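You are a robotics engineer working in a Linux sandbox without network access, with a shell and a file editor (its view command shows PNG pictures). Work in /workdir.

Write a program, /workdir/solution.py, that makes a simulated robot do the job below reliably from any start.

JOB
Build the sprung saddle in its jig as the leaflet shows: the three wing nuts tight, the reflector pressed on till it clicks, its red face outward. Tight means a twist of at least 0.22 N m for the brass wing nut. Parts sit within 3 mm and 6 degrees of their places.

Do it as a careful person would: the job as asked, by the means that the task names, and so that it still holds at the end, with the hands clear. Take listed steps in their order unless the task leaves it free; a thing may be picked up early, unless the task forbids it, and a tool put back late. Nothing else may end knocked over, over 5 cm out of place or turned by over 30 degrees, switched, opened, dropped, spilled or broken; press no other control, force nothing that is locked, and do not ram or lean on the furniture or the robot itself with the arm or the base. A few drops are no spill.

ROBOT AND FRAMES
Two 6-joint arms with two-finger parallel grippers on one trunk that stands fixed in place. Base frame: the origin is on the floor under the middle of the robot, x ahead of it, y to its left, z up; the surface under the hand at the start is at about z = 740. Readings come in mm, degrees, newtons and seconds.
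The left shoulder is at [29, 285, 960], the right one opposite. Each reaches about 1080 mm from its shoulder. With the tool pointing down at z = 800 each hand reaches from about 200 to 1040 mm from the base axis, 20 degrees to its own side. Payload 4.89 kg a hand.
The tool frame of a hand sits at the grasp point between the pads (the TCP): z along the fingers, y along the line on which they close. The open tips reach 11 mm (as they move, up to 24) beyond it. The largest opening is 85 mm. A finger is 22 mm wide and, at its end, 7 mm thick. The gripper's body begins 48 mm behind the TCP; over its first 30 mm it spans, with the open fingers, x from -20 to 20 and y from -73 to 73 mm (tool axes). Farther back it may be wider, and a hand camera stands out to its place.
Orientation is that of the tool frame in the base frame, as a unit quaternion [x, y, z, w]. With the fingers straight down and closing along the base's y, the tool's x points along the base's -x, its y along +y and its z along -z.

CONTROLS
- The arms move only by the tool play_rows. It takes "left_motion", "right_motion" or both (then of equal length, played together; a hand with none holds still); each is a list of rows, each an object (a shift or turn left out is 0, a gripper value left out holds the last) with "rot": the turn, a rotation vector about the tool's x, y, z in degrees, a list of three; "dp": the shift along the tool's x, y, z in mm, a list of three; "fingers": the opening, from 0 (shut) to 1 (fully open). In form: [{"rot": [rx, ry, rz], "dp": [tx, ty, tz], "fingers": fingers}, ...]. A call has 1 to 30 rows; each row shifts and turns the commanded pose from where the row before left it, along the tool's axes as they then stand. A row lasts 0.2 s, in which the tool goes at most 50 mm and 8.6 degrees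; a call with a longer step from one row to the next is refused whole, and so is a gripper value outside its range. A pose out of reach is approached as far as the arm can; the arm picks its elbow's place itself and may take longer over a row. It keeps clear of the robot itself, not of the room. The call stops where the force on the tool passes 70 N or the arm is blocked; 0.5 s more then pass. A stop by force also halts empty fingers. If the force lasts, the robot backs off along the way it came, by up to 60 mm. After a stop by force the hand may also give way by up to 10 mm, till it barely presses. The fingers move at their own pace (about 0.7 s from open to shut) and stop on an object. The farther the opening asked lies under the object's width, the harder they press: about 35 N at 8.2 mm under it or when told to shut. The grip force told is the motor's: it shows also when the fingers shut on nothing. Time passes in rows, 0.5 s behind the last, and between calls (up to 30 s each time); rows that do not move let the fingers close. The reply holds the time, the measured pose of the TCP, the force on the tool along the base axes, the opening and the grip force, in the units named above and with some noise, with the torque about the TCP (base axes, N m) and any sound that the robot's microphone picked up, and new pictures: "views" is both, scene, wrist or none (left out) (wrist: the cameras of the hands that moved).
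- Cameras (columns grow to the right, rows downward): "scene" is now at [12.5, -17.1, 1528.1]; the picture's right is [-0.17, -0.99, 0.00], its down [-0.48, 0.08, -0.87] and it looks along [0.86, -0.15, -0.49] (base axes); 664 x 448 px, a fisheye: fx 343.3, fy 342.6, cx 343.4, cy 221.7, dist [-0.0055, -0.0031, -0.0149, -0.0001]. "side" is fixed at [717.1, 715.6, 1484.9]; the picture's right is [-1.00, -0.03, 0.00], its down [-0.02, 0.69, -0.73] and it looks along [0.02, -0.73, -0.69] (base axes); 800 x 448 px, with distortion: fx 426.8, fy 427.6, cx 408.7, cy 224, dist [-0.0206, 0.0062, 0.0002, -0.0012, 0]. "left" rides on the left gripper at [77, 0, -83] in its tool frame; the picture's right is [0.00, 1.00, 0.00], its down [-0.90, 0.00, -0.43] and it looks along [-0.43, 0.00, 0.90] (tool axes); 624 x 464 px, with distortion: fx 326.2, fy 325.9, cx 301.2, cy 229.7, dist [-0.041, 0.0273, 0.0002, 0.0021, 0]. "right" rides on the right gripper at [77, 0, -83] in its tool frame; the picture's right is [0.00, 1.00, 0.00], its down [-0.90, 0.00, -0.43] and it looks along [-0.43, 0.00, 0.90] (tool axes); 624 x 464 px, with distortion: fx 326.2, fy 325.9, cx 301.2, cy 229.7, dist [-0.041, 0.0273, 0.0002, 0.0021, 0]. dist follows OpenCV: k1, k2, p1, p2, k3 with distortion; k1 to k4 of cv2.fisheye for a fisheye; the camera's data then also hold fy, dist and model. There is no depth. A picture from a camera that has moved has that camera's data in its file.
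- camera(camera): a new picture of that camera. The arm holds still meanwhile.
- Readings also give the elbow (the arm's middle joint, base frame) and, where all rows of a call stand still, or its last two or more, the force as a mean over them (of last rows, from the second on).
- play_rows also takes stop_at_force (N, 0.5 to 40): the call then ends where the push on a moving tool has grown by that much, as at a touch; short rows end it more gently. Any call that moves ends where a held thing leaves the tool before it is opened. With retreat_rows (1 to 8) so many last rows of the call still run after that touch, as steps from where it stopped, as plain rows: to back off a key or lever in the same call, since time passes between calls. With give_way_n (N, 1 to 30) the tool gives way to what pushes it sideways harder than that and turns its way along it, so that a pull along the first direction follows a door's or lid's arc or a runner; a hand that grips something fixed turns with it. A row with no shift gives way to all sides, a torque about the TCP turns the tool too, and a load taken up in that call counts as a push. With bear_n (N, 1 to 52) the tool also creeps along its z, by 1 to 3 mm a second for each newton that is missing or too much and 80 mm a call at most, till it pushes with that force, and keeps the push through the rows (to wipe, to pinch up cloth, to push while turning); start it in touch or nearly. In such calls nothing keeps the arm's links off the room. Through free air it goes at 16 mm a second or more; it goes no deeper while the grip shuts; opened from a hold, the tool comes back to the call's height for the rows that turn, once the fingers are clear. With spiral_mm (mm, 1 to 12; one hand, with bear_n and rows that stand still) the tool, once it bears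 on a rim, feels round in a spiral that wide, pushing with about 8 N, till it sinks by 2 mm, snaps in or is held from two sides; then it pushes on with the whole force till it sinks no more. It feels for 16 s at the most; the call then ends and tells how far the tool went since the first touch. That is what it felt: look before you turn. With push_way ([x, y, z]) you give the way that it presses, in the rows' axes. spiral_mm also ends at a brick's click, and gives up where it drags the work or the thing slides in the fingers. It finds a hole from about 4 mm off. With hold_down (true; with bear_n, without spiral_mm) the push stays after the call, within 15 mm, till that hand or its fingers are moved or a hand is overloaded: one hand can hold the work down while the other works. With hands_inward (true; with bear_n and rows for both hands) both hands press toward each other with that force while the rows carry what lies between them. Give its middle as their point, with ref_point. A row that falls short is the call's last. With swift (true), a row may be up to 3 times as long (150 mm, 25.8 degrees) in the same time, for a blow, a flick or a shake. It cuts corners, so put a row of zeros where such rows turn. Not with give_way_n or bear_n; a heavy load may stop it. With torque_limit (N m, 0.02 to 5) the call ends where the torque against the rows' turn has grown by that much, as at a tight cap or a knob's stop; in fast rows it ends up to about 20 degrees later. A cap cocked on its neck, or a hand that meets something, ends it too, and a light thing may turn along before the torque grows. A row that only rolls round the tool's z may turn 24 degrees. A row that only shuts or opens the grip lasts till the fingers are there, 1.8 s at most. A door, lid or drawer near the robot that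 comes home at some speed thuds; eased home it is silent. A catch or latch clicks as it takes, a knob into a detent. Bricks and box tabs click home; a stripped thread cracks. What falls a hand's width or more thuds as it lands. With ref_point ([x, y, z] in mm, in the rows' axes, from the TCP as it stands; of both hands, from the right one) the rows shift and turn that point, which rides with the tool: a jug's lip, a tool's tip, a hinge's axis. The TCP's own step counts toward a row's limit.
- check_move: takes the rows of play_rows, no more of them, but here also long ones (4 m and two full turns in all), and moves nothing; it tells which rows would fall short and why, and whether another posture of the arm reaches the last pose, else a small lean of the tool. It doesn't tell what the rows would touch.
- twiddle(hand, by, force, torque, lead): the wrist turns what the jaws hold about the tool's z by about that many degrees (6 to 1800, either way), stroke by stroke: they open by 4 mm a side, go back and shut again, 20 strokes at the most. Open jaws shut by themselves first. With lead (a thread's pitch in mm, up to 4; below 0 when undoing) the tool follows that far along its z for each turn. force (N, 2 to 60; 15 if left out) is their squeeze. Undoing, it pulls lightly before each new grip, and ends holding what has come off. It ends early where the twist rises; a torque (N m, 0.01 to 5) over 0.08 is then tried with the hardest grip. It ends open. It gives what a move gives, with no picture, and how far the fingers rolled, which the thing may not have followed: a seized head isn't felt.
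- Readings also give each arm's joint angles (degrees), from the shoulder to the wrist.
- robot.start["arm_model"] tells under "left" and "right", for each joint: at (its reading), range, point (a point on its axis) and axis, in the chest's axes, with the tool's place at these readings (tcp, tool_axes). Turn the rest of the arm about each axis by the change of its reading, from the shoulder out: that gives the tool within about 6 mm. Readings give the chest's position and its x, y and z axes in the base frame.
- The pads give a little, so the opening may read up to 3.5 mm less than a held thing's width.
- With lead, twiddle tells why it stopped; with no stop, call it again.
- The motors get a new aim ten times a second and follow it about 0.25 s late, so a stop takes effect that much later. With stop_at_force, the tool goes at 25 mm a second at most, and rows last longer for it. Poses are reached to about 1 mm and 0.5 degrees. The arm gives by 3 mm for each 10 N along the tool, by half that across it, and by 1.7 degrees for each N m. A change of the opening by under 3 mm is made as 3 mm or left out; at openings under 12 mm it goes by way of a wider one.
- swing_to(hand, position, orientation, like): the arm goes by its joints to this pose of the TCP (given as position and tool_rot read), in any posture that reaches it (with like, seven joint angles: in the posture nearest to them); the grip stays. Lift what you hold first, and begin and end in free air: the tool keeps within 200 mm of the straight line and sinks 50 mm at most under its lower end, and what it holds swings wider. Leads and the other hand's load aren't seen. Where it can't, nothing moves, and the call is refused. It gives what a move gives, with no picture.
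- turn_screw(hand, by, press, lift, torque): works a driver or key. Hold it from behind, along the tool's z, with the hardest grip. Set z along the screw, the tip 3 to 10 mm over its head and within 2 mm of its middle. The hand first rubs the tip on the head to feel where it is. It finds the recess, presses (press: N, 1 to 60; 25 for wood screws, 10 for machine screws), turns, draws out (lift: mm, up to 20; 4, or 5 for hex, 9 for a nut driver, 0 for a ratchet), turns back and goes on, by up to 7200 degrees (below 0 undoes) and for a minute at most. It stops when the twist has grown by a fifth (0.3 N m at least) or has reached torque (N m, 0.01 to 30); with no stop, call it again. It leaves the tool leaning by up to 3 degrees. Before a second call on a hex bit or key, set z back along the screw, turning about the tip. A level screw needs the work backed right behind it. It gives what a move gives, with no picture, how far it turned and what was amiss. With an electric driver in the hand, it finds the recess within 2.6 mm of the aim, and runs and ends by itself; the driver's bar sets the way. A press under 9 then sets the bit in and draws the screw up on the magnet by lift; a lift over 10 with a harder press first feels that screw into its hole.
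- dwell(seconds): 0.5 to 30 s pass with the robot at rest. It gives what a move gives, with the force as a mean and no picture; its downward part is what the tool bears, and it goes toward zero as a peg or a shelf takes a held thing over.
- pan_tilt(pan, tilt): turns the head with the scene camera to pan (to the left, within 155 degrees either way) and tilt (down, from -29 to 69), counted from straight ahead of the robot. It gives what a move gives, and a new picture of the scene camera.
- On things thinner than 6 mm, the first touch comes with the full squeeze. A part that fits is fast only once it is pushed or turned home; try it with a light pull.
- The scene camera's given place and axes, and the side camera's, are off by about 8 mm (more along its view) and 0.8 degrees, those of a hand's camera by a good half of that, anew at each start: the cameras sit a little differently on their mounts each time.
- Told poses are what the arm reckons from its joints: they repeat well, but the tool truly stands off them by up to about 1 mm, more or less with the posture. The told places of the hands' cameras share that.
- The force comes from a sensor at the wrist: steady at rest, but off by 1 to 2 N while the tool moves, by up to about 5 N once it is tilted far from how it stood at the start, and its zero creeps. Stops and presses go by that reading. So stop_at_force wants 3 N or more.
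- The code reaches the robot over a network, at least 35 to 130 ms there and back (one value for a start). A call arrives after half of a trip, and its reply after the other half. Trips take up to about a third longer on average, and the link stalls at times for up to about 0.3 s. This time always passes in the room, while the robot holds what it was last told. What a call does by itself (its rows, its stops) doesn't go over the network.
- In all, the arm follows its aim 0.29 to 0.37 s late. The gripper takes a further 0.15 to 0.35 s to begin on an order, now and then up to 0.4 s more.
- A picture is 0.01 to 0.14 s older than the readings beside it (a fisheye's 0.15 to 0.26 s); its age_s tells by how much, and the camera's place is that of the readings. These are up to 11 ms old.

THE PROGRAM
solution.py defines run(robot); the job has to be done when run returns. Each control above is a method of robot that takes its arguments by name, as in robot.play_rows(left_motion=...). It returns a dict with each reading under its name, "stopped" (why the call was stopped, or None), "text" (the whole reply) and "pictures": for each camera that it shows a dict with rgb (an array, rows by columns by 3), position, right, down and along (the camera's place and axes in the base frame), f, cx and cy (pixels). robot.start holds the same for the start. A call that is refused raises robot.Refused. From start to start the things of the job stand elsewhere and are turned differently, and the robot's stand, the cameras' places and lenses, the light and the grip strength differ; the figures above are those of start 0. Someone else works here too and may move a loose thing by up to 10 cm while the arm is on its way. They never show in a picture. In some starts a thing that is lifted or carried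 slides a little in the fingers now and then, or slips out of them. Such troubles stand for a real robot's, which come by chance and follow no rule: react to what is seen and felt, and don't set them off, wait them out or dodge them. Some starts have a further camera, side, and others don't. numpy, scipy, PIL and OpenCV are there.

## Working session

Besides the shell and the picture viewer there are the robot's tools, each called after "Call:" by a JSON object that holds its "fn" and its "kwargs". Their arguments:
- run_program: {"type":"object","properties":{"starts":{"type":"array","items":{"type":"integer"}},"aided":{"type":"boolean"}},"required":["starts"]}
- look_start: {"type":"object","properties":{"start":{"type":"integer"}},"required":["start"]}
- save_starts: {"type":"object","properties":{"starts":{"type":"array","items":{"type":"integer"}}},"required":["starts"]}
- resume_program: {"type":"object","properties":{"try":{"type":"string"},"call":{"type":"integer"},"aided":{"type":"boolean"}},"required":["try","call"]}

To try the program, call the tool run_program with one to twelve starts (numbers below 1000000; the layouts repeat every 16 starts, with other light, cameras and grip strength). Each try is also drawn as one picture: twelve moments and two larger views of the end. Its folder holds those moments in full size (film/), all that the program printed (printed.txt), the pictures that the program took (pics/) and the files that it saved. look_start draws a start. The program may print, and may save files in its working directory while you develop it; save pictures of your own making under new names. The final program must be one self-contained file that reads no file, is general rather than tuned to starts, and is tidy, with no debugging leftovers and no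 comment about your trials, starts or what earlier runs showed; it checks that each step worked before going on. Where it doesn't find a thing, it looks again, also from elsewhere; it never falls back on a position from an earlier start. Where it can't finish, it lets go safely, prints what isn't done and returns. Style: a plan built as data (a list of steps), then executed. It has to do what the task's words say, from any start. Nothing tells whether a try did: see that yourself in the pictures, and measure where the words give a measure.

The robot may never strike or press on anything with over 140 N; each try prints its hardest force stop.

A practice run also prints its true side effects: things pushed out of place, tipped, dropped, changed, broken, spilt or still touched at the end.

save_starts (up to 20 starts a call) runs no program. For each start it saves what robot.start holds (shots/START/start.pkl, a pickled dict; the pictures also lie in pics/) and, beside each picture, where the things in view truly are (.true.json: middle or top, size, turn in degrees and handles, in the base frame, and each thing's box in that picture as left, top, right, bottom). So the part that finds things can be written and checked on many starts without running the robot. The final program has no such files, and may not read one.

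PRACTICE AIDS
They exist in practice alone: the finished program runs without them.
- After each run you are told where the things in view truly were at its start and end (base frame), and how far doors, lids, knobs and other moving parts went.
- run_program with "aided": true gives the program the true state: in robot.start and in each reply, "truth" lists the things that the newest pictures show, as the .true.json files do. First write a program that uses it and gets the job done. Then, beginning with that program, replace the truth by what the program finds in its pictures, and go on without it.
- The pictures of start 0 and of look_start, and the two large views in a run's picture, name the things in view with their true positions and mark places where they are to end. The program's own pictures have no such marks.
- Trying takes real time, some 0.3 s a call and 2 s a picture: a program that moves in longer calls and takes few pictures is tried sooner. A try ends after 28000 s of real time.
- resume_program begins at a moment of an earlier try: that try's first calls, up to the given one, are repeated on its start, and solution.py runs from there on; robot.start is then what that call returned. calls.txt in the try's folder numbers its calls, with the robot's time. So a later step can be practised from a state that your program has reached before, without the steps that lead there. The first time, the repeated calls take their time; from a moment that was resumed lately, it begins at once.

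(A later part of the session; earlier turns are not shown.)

```bash
cd /workdir; ls; wc -l dev/src/*.py; cat dev/src/10_geometry.py dev/src/20_shapes.py
```

```text
__pycache__
dev
pics
runs
shots
solution.py
start0
tmp
  220 dev/src/10_geometry.py
  102 dev/src/20_shapes.py
  165 dev/src/30_views.py
   55 dev/src/35_paints.py
  163 dev/src/40_arm.py
  291 dev/src/50_bench.py
  291 dev/src/55_plans.py
   27 dev/src/58_steps.py
  452 dev/src/60_work.py
 1766 total
from collections import Counter, namedtuple
from contextlib import contextmanager, suppress
from functools import cached_property, lru_cache
from itertools import islice, product

import cv2
import numpy as np
from scipy.spatial import cKDTree
from scipy.spatial.transform import Rotation

X, Y, Z = np.eye(3)


# ---------------------------------------------------------------- poses (4 x 4, mm and degrees)

def unit(v):
    return v / np.maximum(np.linalg.norm(v, axis=-1, keepdims=True), 1e-9)


def shift(x=0.0, y=0.0, z=0.0):
    T = np.eye(4)
    T[:3, 3] = x, y, z
    return T


def turn(axis, degrees=1.0):
    T = np.eye(4)
    T[:3, :3] = cv2.Rodrigues(np.radians(degrees) * np.asarray(axis, float))[0]
    return T


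def about(point, T):
    return shift(*point) @ T @ shift(*-np.asarray(point))


def nudge(step, pivot=(0, 0, 0)):
    """Six numbers as a shift and a turn about the pivot."""
    return shift(*step[:3]) @ about(pivot, turn(step[3:]))


def inverse(T):
    return np.linalg.inv(T)


def carry(T, points):
    return points @ T[:3, :3].T + T[:3, 3]


def rotvec(T):
    return np.degrees(Rotation.from_matrix(T[:3, :3]).as_rotvec())


def angle(a, b):
    return np.degrees(np.arccos(np.clip(unit(a) @ unit(b), -1, 1)))


def align(a, b):
    """The least turn that takes direction a to direction b."""
    axis = np.cross(a, b)
    return turn(unit(axis) if np.linalg.norm(axis) > 1e-9 else unit(np.cross(a, [0.8, 0.6, 0.01])), angle(a, b))


def heading(v):
    return np.degrees(np.arctan2(v[1], v[0]))


def apart(a, b):
    """The level distance between two points."""
    return np.hypot(a[0] - b[0], a[1] - b[1])


def lattice(*axes):
    return np.stack(np.meshgrid(*axes, indexing="ij"), -1).reshape(-1, len(axes)).astype(float)


def thin(count, most):
    """Indices of at most so many of count items, evenly spread."""
    return np.linspace(0, count - 1, min(count, most)).astype(int)


# ---------------------------------------------------------------- solids

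def polygon_distance(corners, points):
    """Signed distance of plane points from a polygon, below zero inside."""
    near, inside = np.full(len(points), np.inf), np.zeros(len(points), bool)
    for a, b in zip(corners, np.roll(corners, -1, 0)):
        e, w = b - a, points - a
        if a[0] != 0 or b[0] != 0:
            near = np.minimum(near, np.linalg.norm(w - np.clip(w @ e / (e @ e), 0, 1)[:, None] * e, axis=1))
        if e[1] != 0:
            inside ^= ((a[1] > points[:, 1]) != (b[1] > points[:, 1])) & (w[:, 0] < e[0] * w[:, 1] / e[1])
    return np.where(inside, -near, near)


def sides(corners, spacing):
    """For each side of a counter-clockwise polygon: its start, points along it, its way and its outward normal."""
    for a, b in zip(corners, np.roll(corners, -1, 0)):
        n = max(1, round(np.linalg.norm(b - a) / spacing))
        way = unit(b - a)
        yield a, a + np.outer((np.arange(n) + 0.5) / n, b - a), way, np.array([way[1], -way[0]])


class Piece:
    """A swept polygon. edges: rows of (point, way, the normals of both faces); skin: rows of (point, normal)."""

    def __init__(self, edges, skin, distance, paint, place):
        edges, skin = np.array(edges, float), np.array(skin, float)
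        self.edges, self.skin = edges @ place[:3, :3].T, skin @ place[:3, :3].T
        self.edges[:, 0] += place[:3, 3]
        self.skin[:, 0] += place[:3, 3]
        self.paint = paint
        self.distance = lambda points: distance(carry(inverse(place), points))


def lathe(profile, paint, place=np.eye(4), spacing=2.0):
    """A profile of (radius, height) turned about z."""
    profile = np.array(profile, float)
    faces = list(sides(profile, spacing))
    edges, skin = [], []

    def spun(v, a):
        return v[0] * np.cos(a), v[0] * np.sin(a), v[1]

    def ring(radius):
        return np.linspace(0, 2 * np.pi, max(6, round(2 * np.pi * radius / spacing)), endpoint=False)

    for (corner, points, way, normal), (_, _, _, before) in zip(faces, faces[-1:] + faces):
        if corner[0] > 0:
            edges += [(spun(corner, a), (-np.sin(a), np.cos(a), 0), spun(before, a), spun(normal, a))
                      for a in ring(corner[0])]
        for p in points[points[:, 0] > 0]:
            skin += [(spun(p, a), spun(normal, a)) for a in ring(p[0])]
            if normal[0] > 0.5:
                half = np.pi / 36
                edges += [(spun(p, a), spun(way, a), spun(normal, a - half), spun(normal, a + half))
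                          for a in np.arange(36) * 2 * half]
    return Piece(edges, skin, lambda q: polygon_distance(profile, np.c_[np.hypot(q[:, 0], q[:, 1]), q[:, 2]]),
                 paint, place)


def prism(outline, low, high, paint, place=np.eye(4), spacing=2.0):
    """An outline of (x, y) drawn up from z = low to high."""
    outline = np.array(outline, float) + [1e-6, 0]
    faces = list(sides(outline, spacing))
    n = max(1, round((high - low) / spacing))
    levels = low + (np.arange(n) + 0.5) / n * (high - low)
    edges, skin = [], []
    for (corner, points, way, normal), (_, _, _, before) in zip(faces, faces[-1:] + faces):
        edges += [((*corner, z), Z, (*before, 0), (*normal, 0)) for z in levels]
        edges += [((*p, z), (*way, 0), (*normal, 0), cap) for p in points for z, cap in ((low, -Z), (high, Z))]
        skin += [((*p, z), (*normal, 0)) for p in points for z in levels]
    (x0, y0), (x1, y1) = outline.min(0), outline.max(0)
    grid = np.mgrid[x0 + spacing / 2:x1:spacing, y0 + spacing / 2:y1:spacing].reshape(2, -1).T
    skin += [((*p, z), cap) for p in grid[polygon_distance(outline, grid) < 0] for z, cap in ((low, -Z), (high, Z))]

    def distance(q):
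        d = np.c_[polygon_distance(outline, q[:, :2]), np.maximum(low - q[:, 2], q[:, 2] - high)]
        return np.linalg.norm(np.maximum(d, 0), axis=1) + np.minimum(d.max(1), 0)
    return Piece(edges, skin, distance, paint, place)


def tube(inner, outer, low, high, paint, place=np.eye(4)):
    return lathe([(inner, low), (outer, low), (outer, high), (inner, high)], paint, place)


def block(xs, ys, zs, paint, place=np.eye(4)):
    return prism([(xs[0], ys[0]), (xs[1], ys[0]), (xs[1], ys[1]), (xs[0], ys[1])], *zs, paint, place)


class Solid:
    """A union of pieces: its edges, its painted skin, and a grid that tells what is inside."""

    def __init__(self, *pieces, cell=0.6):
        edges, skin, paint = [], [], []
        for piece in pieces:
            e, s = piece.edges, piece.skin
            for other in pieces:
                if other is not piece:
                    off = 0.2 * unit(e[:, 2] - e[:, 3])
                    e = e[np.minimum(other.distance(e[:, 0] + off), other.distance(e[:, 0] - off)) > 0]
                    s = s[other.distance(s[:, 0] + 0.2 * s[:, 1]) > 0]
            edges.append(e)
            skin.append(s)
            paint += [piece.paint] * len(s)
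        self.edges, self.skin, self.paint = np.concatenate(edges), np.concatenate(skin), np.array(paint)
        self.main_paint = np.bincount(self.paint).argmax()
        self.sharp = np.sum(self.edges[:, 2] * self.edges[:, 3], 1) < 0.8
        self.points = np.r_[self.edges[self.sharp, 0], self.skin[:, 0]]
        self.low, self.high, self.cell = self.points.min(0), self.points.max(0), cell
        self.middle, self.radius = (self.low + self.high) / 2, np.linalg.norm(self.high - self.low) / 2
        self.core = self.middle + 0.8 * (self.points[thin(len(self.points), 300)] - self.middle)
        self.filled = np.zeros(((self.high - self.low) / cell).astype(int) + 2, bool)
        for piece in pieces:
            first, last = ((f(piece.edges[:, 0], 0) - self.low) / cell for f in (np.min, np.max))
            cells = np.mgrid[tuple(slice(max(0, int(a)), int(b) + 1) for a, b in zip(first, last))].reshape(3, -1).T
            cells = cells[piece.distance(self.low + (cells + 0.5) * cell) < -0.55 * cell]
            self.filled[tuple(cells.T)] = True

    def hides(self, points, eye):
        """Which of the points, in the solid's own frame, it hides from the eye."""
        way = unit(eye - points) + 1e-9
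        ends = np.sort([(self.low - points) / way, (self.high - points) / way], 0)
        enter, leave = np.maximum(ends[0].max(1), 0.8), ends[1].min(1)
        hidden, through = np.zeros(len(points), bool), np.flatnonzero(leave > enter)
        if len(through):
            steps = np.arange(0, (leave - enter).max(), 2 * self.cell)
            t = np.minimum(enter[through, None] + steps, leave[through, None])
            cells = (points[through, None] + t[..., None] * way[through, None] - self.low) / self.cell
            hidden[through] = self.filled[tuple(np.maximum(cells, 0).astype(int).transpose(2, 0, 1))].any(1)
        return hidden

    def halo(self, eye, gap):
        """Points around its outline as seen from the eye, so far out."""
        a = np.linspace(0, 2 * np.pi, 16, endpoint=False)
        outward = carry(align(Z, eye - self.middle), np.c_[np.cos(a), np.sin(a), 0 * a])
        points = self.points[thin(len(self.points), 400)]
        corners = points[(unit(points - eye) @ outward.T).argmax(0)] + gap * outward
        steps = np.linalg.norm(np.roll(corners, -1, 0) - corners, axis=1)
        along = np.cumsum(steps) - steps
        return np.transpose([np.interp(np.arange(32) / 32 * steps.sum(), along, c, period=steps.sum()) for c in corners.T])


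# ---------------------------------------------------------------- the kit, the jig and the hand as solids
# A part's origin is the middle of its foot as assembled, z up; x points to the saddle's nose.

BLACK, RED, BRASS, CREAM, STEEL, COIL, ANY = range(7)
STUDS = {"nose": (86.2, 0.0), "rear left": (-62.0, 45.0), "rear right": (-62.0, -45.0)}
STUD_TOP, SHELL_FLOOR, RIM_TOP, BOARD_THICK, PLATE = 91.6, 3.0, 15.4, 9.0, 3.0
TAB_X, TAB_TOP = -106.0, 21.5
BOARD = np.array([(-403.5, -150), (396, -150), (396, 150), (-403.5, 150)])
HOLDER = (351.5, 95.0)
LEAFLET = np.array([(-237.0, 0), (227, 0), (227, 310), (-237, 310)])  # with room for its play behind the board
LEAFLET_PLACE = shift(0, -160, -BOARD_THICK) @ turn(X, 115)


def chamfered(inner, outer, height, c):
    return [(inner, 0), (outer - 1.5 * c, 0), (outer, c), (outer, height - c), (outer - 1.5 * c, height),
            (inner, height)]


def make_frame():
    pieces = [tube(11.5, 14.5, PLATE, 34, BLACK), tube(0, 21, 0, PLATE, BLACK),
              block((-115, 0), (-11.1, 11.1), (0, PLATE), BLACK),
              block((TAB_X - 1.25, TAB_X + 1.25), (-7, 7), (PLATE, TAB_TOP), ANY)]
    for p in STUDS.values():
        pieces += [tube(4.9, 15, 0, PLATE, BLACK, shift(*p)),
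                   block((0, np.hypot(*p) - 8), (-9.1, 9.1), (0, PLATE), BLACK, turn(Z, heading(p)))]
    return Solid(*pieces, cell=1.0)


def make_nut():
    wing = [(7, 2.5), (17.7, 8.8), (19, 19.6), (17.1, 22), (11.5, 22), (7, 11.3)]
    return Solid(lathe([(4.3, 0), (9.8, 0), (8, 12.7), (4.3, 12.7)], BRASS),
                 *[prism(wing, -1.8, 1.8, BRASS, turn(Z, a) @ turn(X, 90)) for a in (0, 180)])


def make_reflector():
    return Solid(block((-6.5, 6.5), (-21.5, 21.5), (0, 30), BLACK), block((-9.4, -6.5), (-19.6, 19.6), (2.2, 27.8), RED))


def tray_outline():
    joint = np.arccos(50.2 / 140.2)
    return np.array([(-48.8 + 84.7 * np.cos(a), 84.7 * np.sin(a)) for a in np.linspace(joint, 2 * np.pi - joint, 40)]
                    + [(91.4 + 34.5 * np.cos(a), 34.5 * np.sin(a)) for a in np.linspace(-joint, joint, 16)])


def make_shell():
    """The tray as its floor and the top edge of its rim, and the three studs."""
    tray = prism(TRAY, 0, SHELL_FLOOR, RED, spacing=4)
    tray.edges = tray.edges[tray.edges[:, 3, 2] > 0.9]
    tray.edges[:, 0, 2] = RIM_TOP
    stud = [(0, 0), (3.95, 0), (3.95, STUD_TOP - 0.7), (3.1, STUD_TOP), (0, STUD_TOP)]
    return Solid(tray, *[lathe(stud, ANY, shift(*p)) for p in STUDS.values()], cell=1.2)


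def make_jig():
    """The board with its pegs and the post's holder."""
    pegs = [(-45, 94), (-45, -94), (76.4, 53), (76.4, -53), (135.4, 0), (-143, 0)]
    return Solid(prism(BOARD, -BOARD_THICK, 0, ANY, spacing=8), tube(12.5, 18.7, 0, 13.6, ANY, shift(*HOLDER)),
                 tube(0, 3.5, 0, 14, ANY, shift(351.5, 30)), *[tube(0, 6.3, 0, 20, ANY, shift(*p)) for p in pegs], cell=2.0)


SOLIDS = {
    "buffer": Solid(lathe(chamfered(4.55, 11.95, 9.8, 0.9), CREAM)),
    "seat": Solid(lathe([(4.55, 0), (18.4, 0), (20, 1.1), (20, 7.7), (18.4, 8.8), (11.7, 8.8), (11.7, 12.1),
                         (10.1, 13.2), (4.55, 13.2)], BLACK)),
    "spacer": Solid(lathe(chamfered(4.6, 8.9, 54, 0.4), BRASS)),
    "spring": Solid(lathe([(12.7, 1), (14, 0), (15.1, 0), (16.5, 1), (16.5, 46.5), (15.1, 47.5), (14, 47.5),
                           (12.7, 46.5)], COIL), cell=0.8),
    "cup": Solid(lathe([(4.5, 0), (10.1, 0), (11.7, 1.1), (11.7, 4.4), (18.95, 4.4), (18.95, 11.2), (17.2, 12.4),
                        (4.5, 12.4)], STEEL)),
    "frame": make_frame(),
    "nut": make_nut(),
    "post": Solid(lathe(chamfered(9.55, 10.95, 104.8, 0.4), ANY)),
    "collar": Solid(lathe(chamfered(11.45, 16.95, 13.8, 0.7), RED)),
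    "reflector": make_reflector(),
}
TRAY = tray_outline()
SHELL, JIG = make_shell(), make_jig()
SLOT = Solid(block((-1.8, 1.8), (-7.6, 7.6), (0, 0.4), ANY))


def pad(place=np.eye(4)):
    """A finger's origin is the middle of its pad's end, with y from the pad's face outward."""
    outline = [(-11, -37.5), (11, -37.5), (11, -3), (10.1, -0.9), (8, 0), (-8, 0), (-10.1, -0.9), (-11, -3)]
    return prism(outline, -6.65, -0.05, BLACK, place @ turn(X, 90))


KNUCKLE = [(0, -40), (-13, -60), (-13, -78), (53, -78), (29, -45.5), (14, -44.5), (11, -38.5)]
FINGER = Solid(pad(), block((-7.5, 7.5), (6, 13), (-42, -7), BLACK),
               prism(KNUCKLE, -13.5, 13.5, BLACK, turn(Z, 90) @ turn(X, 90), 3), cell=0.8)
PALM_EDGE = np.array([20.0, 0, -48])
NOMINAL_MOUNT = shift(77, 0, -83) @ turn(Y, -25.5) @ turn(Z, 90)


def tip_reach(width):
    """How far the finger tips reach beyond the TCP at this opening."""
    return np.sqrt(57.15 ** 2 - (width / 2 - 5.6) ** 2) - 32.7


def finger_poses(width):
    return [turn(Z, side) @ shift(0, width / 2, tip_reach(width)) for side in (0, 180)]
```

```bash
cd /workdir; cat dev/src/30_views.py dev/src/35_paints.py
```

```text
# ---------------------------------------------------------------- pictures, and fitting solids to their edges

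def blur(image, sigma):
    return cv2.GaussianBlur(image, (0, 0), sigma)


def sample(image, pixels):
    """The image at an array of (column, row)."""
    flat = pixels.reshape(-1, 2).astype(np.float32)
    grid = np.resize(flat, (len(flat) // 1024 + 1, 1024, 2))
    values = cv2.remap(image, grid, None, cv2.INTER_LINEAR)
    return values.reshape(-1, *image.shape[2:])[:len(flat)].reshape(pixels.shape[:-1] + image.shape[2:])


class View:
    """A picture from a hand's camera, with the pose and the opening that the hand had."""

    def __init__(self, arm, picture):
        self.arm, self.hand, self.width, self.rgb = arm, arm.pose, arm.width, picture["rgb"]
        self.focal, self.centre = np.array([picture["f"], picture["fy"]]), np.array([picture["cx"], picture["cy"]])
        self.dist, self.size = picture["dist"], np.array(self.rgb.shape[1::-1])
        self.paints, smooth = None, blur(self.rgb.astype(np.float32), 0.6)
        self.slopes = [cv2.Scharr(smooth, cv2.CV_32F, *way) / 32 for way in ((1, 0), (0, 1))]

    @property
    def eye(self):
        return carry(self.hand, self.arm.mount[:3, 3])

    def project(self, points):
        q = (points - self.eye) @ (self.hand @ self.arm.mount)[:3, :3]
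        x, y = (np.clip(q[..., i] / np.maximum(q[..., 2], 1), -2, 2) for i in (0, 1))
        k1, k2, p1, p2 = self.dist[:4]
        r = x * x + y * y
        f = 1 + k1 * r + k2 * r * r + 2 * (p1 * y + p2 * x)
        return np.stack([x * f + p2 * r, y * f + p1 * r], -1) * self.focal + self.centre

    def shows(self, points, cover=()):
        """Which of the points lie in the picture, hidden neither by the hand nor by the solids of the cover."""
        pixels, palm = self.project(points), self.project(carry(self.hand, PALM_EDGE))[1]
        seen = np.all((pixels > 3) & (pixels < np.minimum(self.size - 4, [np.inf, palm])), 1)
        for solid, pose in [*((FINGER, self.hand @ finger) for finger in finger_poses(self.width)), *cover]:
            back = inverse(pose)
            seen[seen] = ~solid.hides(carry(back, points[seen]), carry(back, self.eye))
        return seen

    def sees(self, solid, pose, points, cover):
        """Which of these points of the solid are in plain view."""
        return self.shows(carry(pose, points), [(solid, pose), *cover])

    def contour(self, solid, pose, most=400, cover=()):
        """The solid's edges that this view has to show: their points, their ways, which are outline, and the
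        length that each stands for."""
        eye, edges = carry(inverse(pose), self.eye), solid.edges
        a, b = (np.einsum("ni,ni->n", eye - edges[:, 0], edges[:, i]) > 0 for i in (2, 3))
        every = np.flatnonzero((a != b) | (a & b & solid.sharp))
        keep = every[thin(len(every), most)]
        keep = keep[self.sees(solid, pose, edges[keep, 0], cover)]
        return carry(pose, edges[keep, 0]), edges[keep, 1] @ pose[:3, :3].T, (a != b)[keep], 2 * max(1, len(every) / most)

    def linearise(self, points):
        """The points' pixels, and how these move with the points."""
        pixels = self.project(points[:, None] + 0.1 * np.eye(4, 3, -1))
        return pixels[:, 0], (pixels[:, 1:] - pixels[:, :1]) / 0.1

    def shifted(self, points, offsets):
        """The columns and rows of the points for each of the offsets."""
        pixels, moves = self.linearise(points)
        return [np.clip(offsets @ moves[..., i].T + pixels[:, i] + 0.5, 0, self.size[i] - 1).astype(int) for i in (0, 1)]

    def across(self, points, ways):
        return unit(self.project(points + 0.1 * ways) - self.project(points))[:, ::-1] * [1, -1]

    def match(self, points, ways, reach):
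        """For edge points: how far off the picture's edge lies, how that changes with the point, and its weight."""
        (pixels, moves), across = self.linearise(points), self.across(points, ways)
        steps = np.arange(-reach - 0.5, reach + 0.6, 0.5)
        gx, gy = (sample(slope, pixels[:, None] + across[:, None] * steps[:, None]) for slope in self.slopes)
        rise, skew = (np.linalg.norm(gx * d[:, None, :1] + gy * d[:, None, 1:], axis=2)
                      for d in (across, across[:, ::-1] * [1, -1]))
        rise = cv2.GaussianBlur(rise, (3, 1), 0, borderType=cv2.BORDER_REPLICATE)
        inner = rise[:, 1:-1]
        peaks = (inner >= rise[:, :-2]) & (inner > rise[:, 2:]) & (inner > 1.7 * skew[:, 1:-1]) & (inner > 1.5)
        best = (np.sqrt(inner) * peaks * np.exp(-1.5 * (steps[1:-1] / reach) ** 2)).argmax(1) + 1
        a, b, c = (rise[np.arange(len(points)), best + i] for i in (-1, 0, 1))
        offsets = steps[best] + np.clip(0.25 * (a - c) / np.minimum(a - 2 * b + c, -1e-6), -0.5, 0.5)
        return offsets, np.einsum("nij,nj->ni", moves, across), peaks.any(1) * b * b / (b * b + 16)

    @cached_property
    def edge_maps(self):
        """For eight directions, how clearly an edge runs across each of them near each pixel."""
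        gx, gy = self.slopes
        rises = [np.linalg.norm(gx * np.float32(np.cos(a)) + gy * np.float32(np.sin(a)), axis=2)
                 for a in np.arange(8) * np.pi / 8]
        clear = [np.maximum(rises[k] - 1.5 * rises[k - 4], 0) ** 2 for k in range(8)]
        return np.uint8([255 * blur(c / (c + 0.1 * rise ** 2 + 25), 1.0) for c, rise in zip(clear, rises)])

    def echo(self, points, ways, offsets):
        """For each offset of the edge points, how many of them come to lie on edges of the picture."""
        (u, v), across = self.shifted(points, offsets), self.across(points, ways)
        return self.edge_maps[np.rint(np.arctan2(across[:, 1], across[:, 0]) * 8 / np.pi).astype(int) % 8, v, u].sum(1) / 255


def adjust(sights, slack, reaches, cover=()):
    """Finds the numbers that lay the solids' edges on those of the pictures.

    sights: (view, solid, its pose as a function of the numbers). slack: how large each number may be.
    reaches: how far edges are sought in each round, in pixels. Also returns the share of edges borne out."""
    stiff, x, share = np.diag(1 / np.square(slack)), np.zeros(len(slack)), 0.0
    for reach in reaches:
        rows = []
        for view, solid, place in sights:
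            pose = place(x)
            points, ways, outline, _ = view.contour(solid, pose, 400 + 4 * int(solid.radius), cover)
            if len(points):
                offsets, pull, weights = view.match(points, ways, reach)
                own = carry(inverse(pose), points)
                slopes = [np.sum((carry(place(x + step), own) - points) * pull, 1) / 0.01
                          for step in 0.01 * np.eye(len(x))]
                rows.append(np.c_[offsets, weights, 0.4 + 0.6 * outline, np.transpose(slopes)])
        if sum(map(len, rows)) < 20:
            return x, 0.0
        rows, step = np.concatenate(rows), np.zeros(len(x))
        (offsets, weights, counts), slopes = rows[:, :3].T, rows[:, 3:]
        for _ in range(6):
            w = weights * counts / (1 + ((offsets - slopes @ step) / (reach / 3)) ** 2) / reach
            step = np.linalg.solve(slopes.T @ (slopes * w[:, None]) + stiff, slopes.T @ (offsets * w) - stiff @ x)
        x = x + step
        share = np.average(weights * np.exp(-(offsets - slopes @ step) ** 2), weights=counts)
    return x, share


def fit(solid, pose, views, slack, reaches=(4, 3, 2, 1.5), cover=()):
    """A solid's pose, bettered from the views, and the share of its edges that they bear out."""
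    def place(x):
        return nudge(x, carry(pose, solid.middle)) @ pose
    x, share = adjust([(view, solid, place) for view in views], slack, reaches, cover)
    return place(x), share


def pad_sights(views):
    return [(view, Solid(*map(pad, finger_poses(view.width)), cell=1.0), lambda x, hand=view.hand: hand @ nudge(x[:6]))
            for view in views]


def find_mount(arm, views):
    """Where a hand's camera truly sits, from the finger pads that it sees at several openings."""
    sights, offsets = pad_sights(views), lattice(*[np.arange(-16, 17)] * 3)
    votes = sum(view.echo(*view.contour(pads, view.hand, 100)[:2], offsets @ view.hand[:3, :3].T)
                for view, pads, _ in sights)
    arm.mount = shift(*-offsets[votes.argmax()]) @ arm.mount
    x, share = adjust(sights, (3, 3, 3, 0.5, 0.5, 0.5), (5, 4, 3, 2, 1.5, 1.5))
    arm.mount = inverse(nudge(x)) @ arm.mount
    return share


def trim_mount(arm, views, shell):
    """Betters the camera's mount with the shell, which has to stand still from view to view."""
    def place(x, hand):
        return hand @ nudge(x[:6]) @ inverse(hand) @ nudge(x[6:], shell[:3, 3]) @ shell
    sights = pad_sights(views) + [(view, SHELL, lambda x, hand=view.hand: place(x, hand)) for view in views]
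    x, share = adjust(sights, (2, 2, 2, 0.4, 0.4, 0.4, 3, 3, 3, 0.05, 0.05, 1), (5, 3, 2, 1.5, 1.5))
    arm.mount = inverse(nudge(x[:6])) @ arm.mount
    return share


# ---------------------------------------------------------------- colours

GROUND_COLOURS = np.log(np.float32([(1, 1, 1), (1.27, 1.06, 0.80), (1.72, 0.49, 0.44)]))  # table, board, shell


def ramp(x, zero, one):
    return np.clip((x - zero) / np.float32(one - zero), 0, 1)


def disc(radius):
    return cv2.getStructuringElement(cv2.MORPH_ELLIPSE, (2 * radius + 1,) * 2)


def read_paints(view, jig):
    """Per pixel, from 0 to 255: the evidence for each paint (170 is none either way), how much it stands out
    from the table, the board and the shell, and how colourful it is."""
    def stencil(outline, pose):
        points = np.concatenate([along for _, along, _, _ in sides(outline, 4)])
        pixels = view.project(carry(jig @ pose, np.pad(points, ((0, 0), (0, 1)))))
        return cv2.fillPoly(np.zeros(view.rgb.shape[:2], np.uint8), [np.rint(pixels).astype(np.int32)], 1)
    zone = np.maximum(stencil(BOARD, np.eye(4)), 2 * stencil(TRAY, shift(z=14)))
    logs = np.log(blur(view.rgb.astype(np.float32), 0.7) + 4)
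    probes = carry(jig, lattice(np.arange(-600, 600, 10), np.arange(-150, 450, 10), [0]))
    u, v = view.project(probes[view.shows(probes)]).astype(int).T
    u, v = u[zone[v, u] < 2], v[zone[v, u] < 2]
    logs -= np.median(logs[v, u] - GROUND_COLOURS[zone[v, u]], 0) if len(u) else np.median(logs, (0, 1))
    red, yellow, bright = logs[..., 0] - logs[..., 1], logs[..., 1] - logs[..., 2], np.log(np.exp(logs).mean(2))
    colourful, scarlet = np.hypot(red, yellow), ramp(red - yellow, 0.2, 0.45)
    grounds = [ramp(colourful, 0.13, 0.06), ramp(np.hypot(red - 0.18, yellow - 0.28), 0.15, 0.07), scarlet]
    bare, lit, light = np.choose(zone, grounds), bright - np.float32([0, 0.04, -0.13])[zone], 0
    for _ in range(3):
        weight = bare * np.exp(-((lit - light) / 0.3) ** 2)
        total, count = (blur(cv2.resize(m, None, fx=1 / 8, fy=1 / 8, interpolation=cv2.INTER_AREA), 5)
                        for m in (weight * lit, weight))
        light = cv2.resize(total / (count + 0.01), tuple(view.size))
    bright = bright - light
    grounds[0] *= ramp(np.abs(bright), 0.35, 0.18)
    grounds[1] *= ramp(bright, -0.8, -0.45)
    ground = np.max([like * cv2.dilate(np.uint8(zone == k), disc(6)) for k, like in enumerate(grounds)], 0)
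    slope = np.hypot(*(cv2.Scharr(np.exp(bright), cv2.CV_32F, *way) / 32 for way in ((1, 0), (0, 1))))
    busy = blur(np.minimum(slope, 0.1), 3)
    grey, brass = ramp(colourful, 0.25, 0.12), ramp(yellow - np.abs(red), 0.18, 0.32)
    cream = ramp(red, 0.16, 0.1) * np.maximum(ramp(bright, 0.12, 0.3), 0.7 * (zone == 2) * ramp(bright, -0.5, -0.3))
    coil = ramp(busy, 0.025, 0.055) * (1 - brass) * (1 - scarlet)
    coil = np.maximum(coil, scarlet * ramp(busy, 0.015, 0.035) * cv2.dilate(coil, disc(7)))  # coils mirror the shell
    paints = [np.maximum(grey * ramp(bright, -0.15, -0.45), ramp(bright, -1.1, -1.5)), scarlet,
              np.maximum(brass, 0.5 * ramp(bright, 0.3, 0.45)), cream,
              grey * ramp(bright, -0.5, -0.25), coil]
    maps = [(paint - np.maximum(ground, 0.5) + 1) / 1.5 for paint in paints] + [(1.3 - 0.3 * ground) / 1.5]
    maps += [np.maximum(1 - ground, ramp(busy, 0.012, 0.035)), ramp(colourful, 0.2, 0.35)]
    maps = np.uint8(255 * np.dstack(maps) + 0.5)
    maps[stencil(LEAFLET, LEAFLET_PLACE) > 0] = [150] * 7 + [0, 0]
    return maps
```

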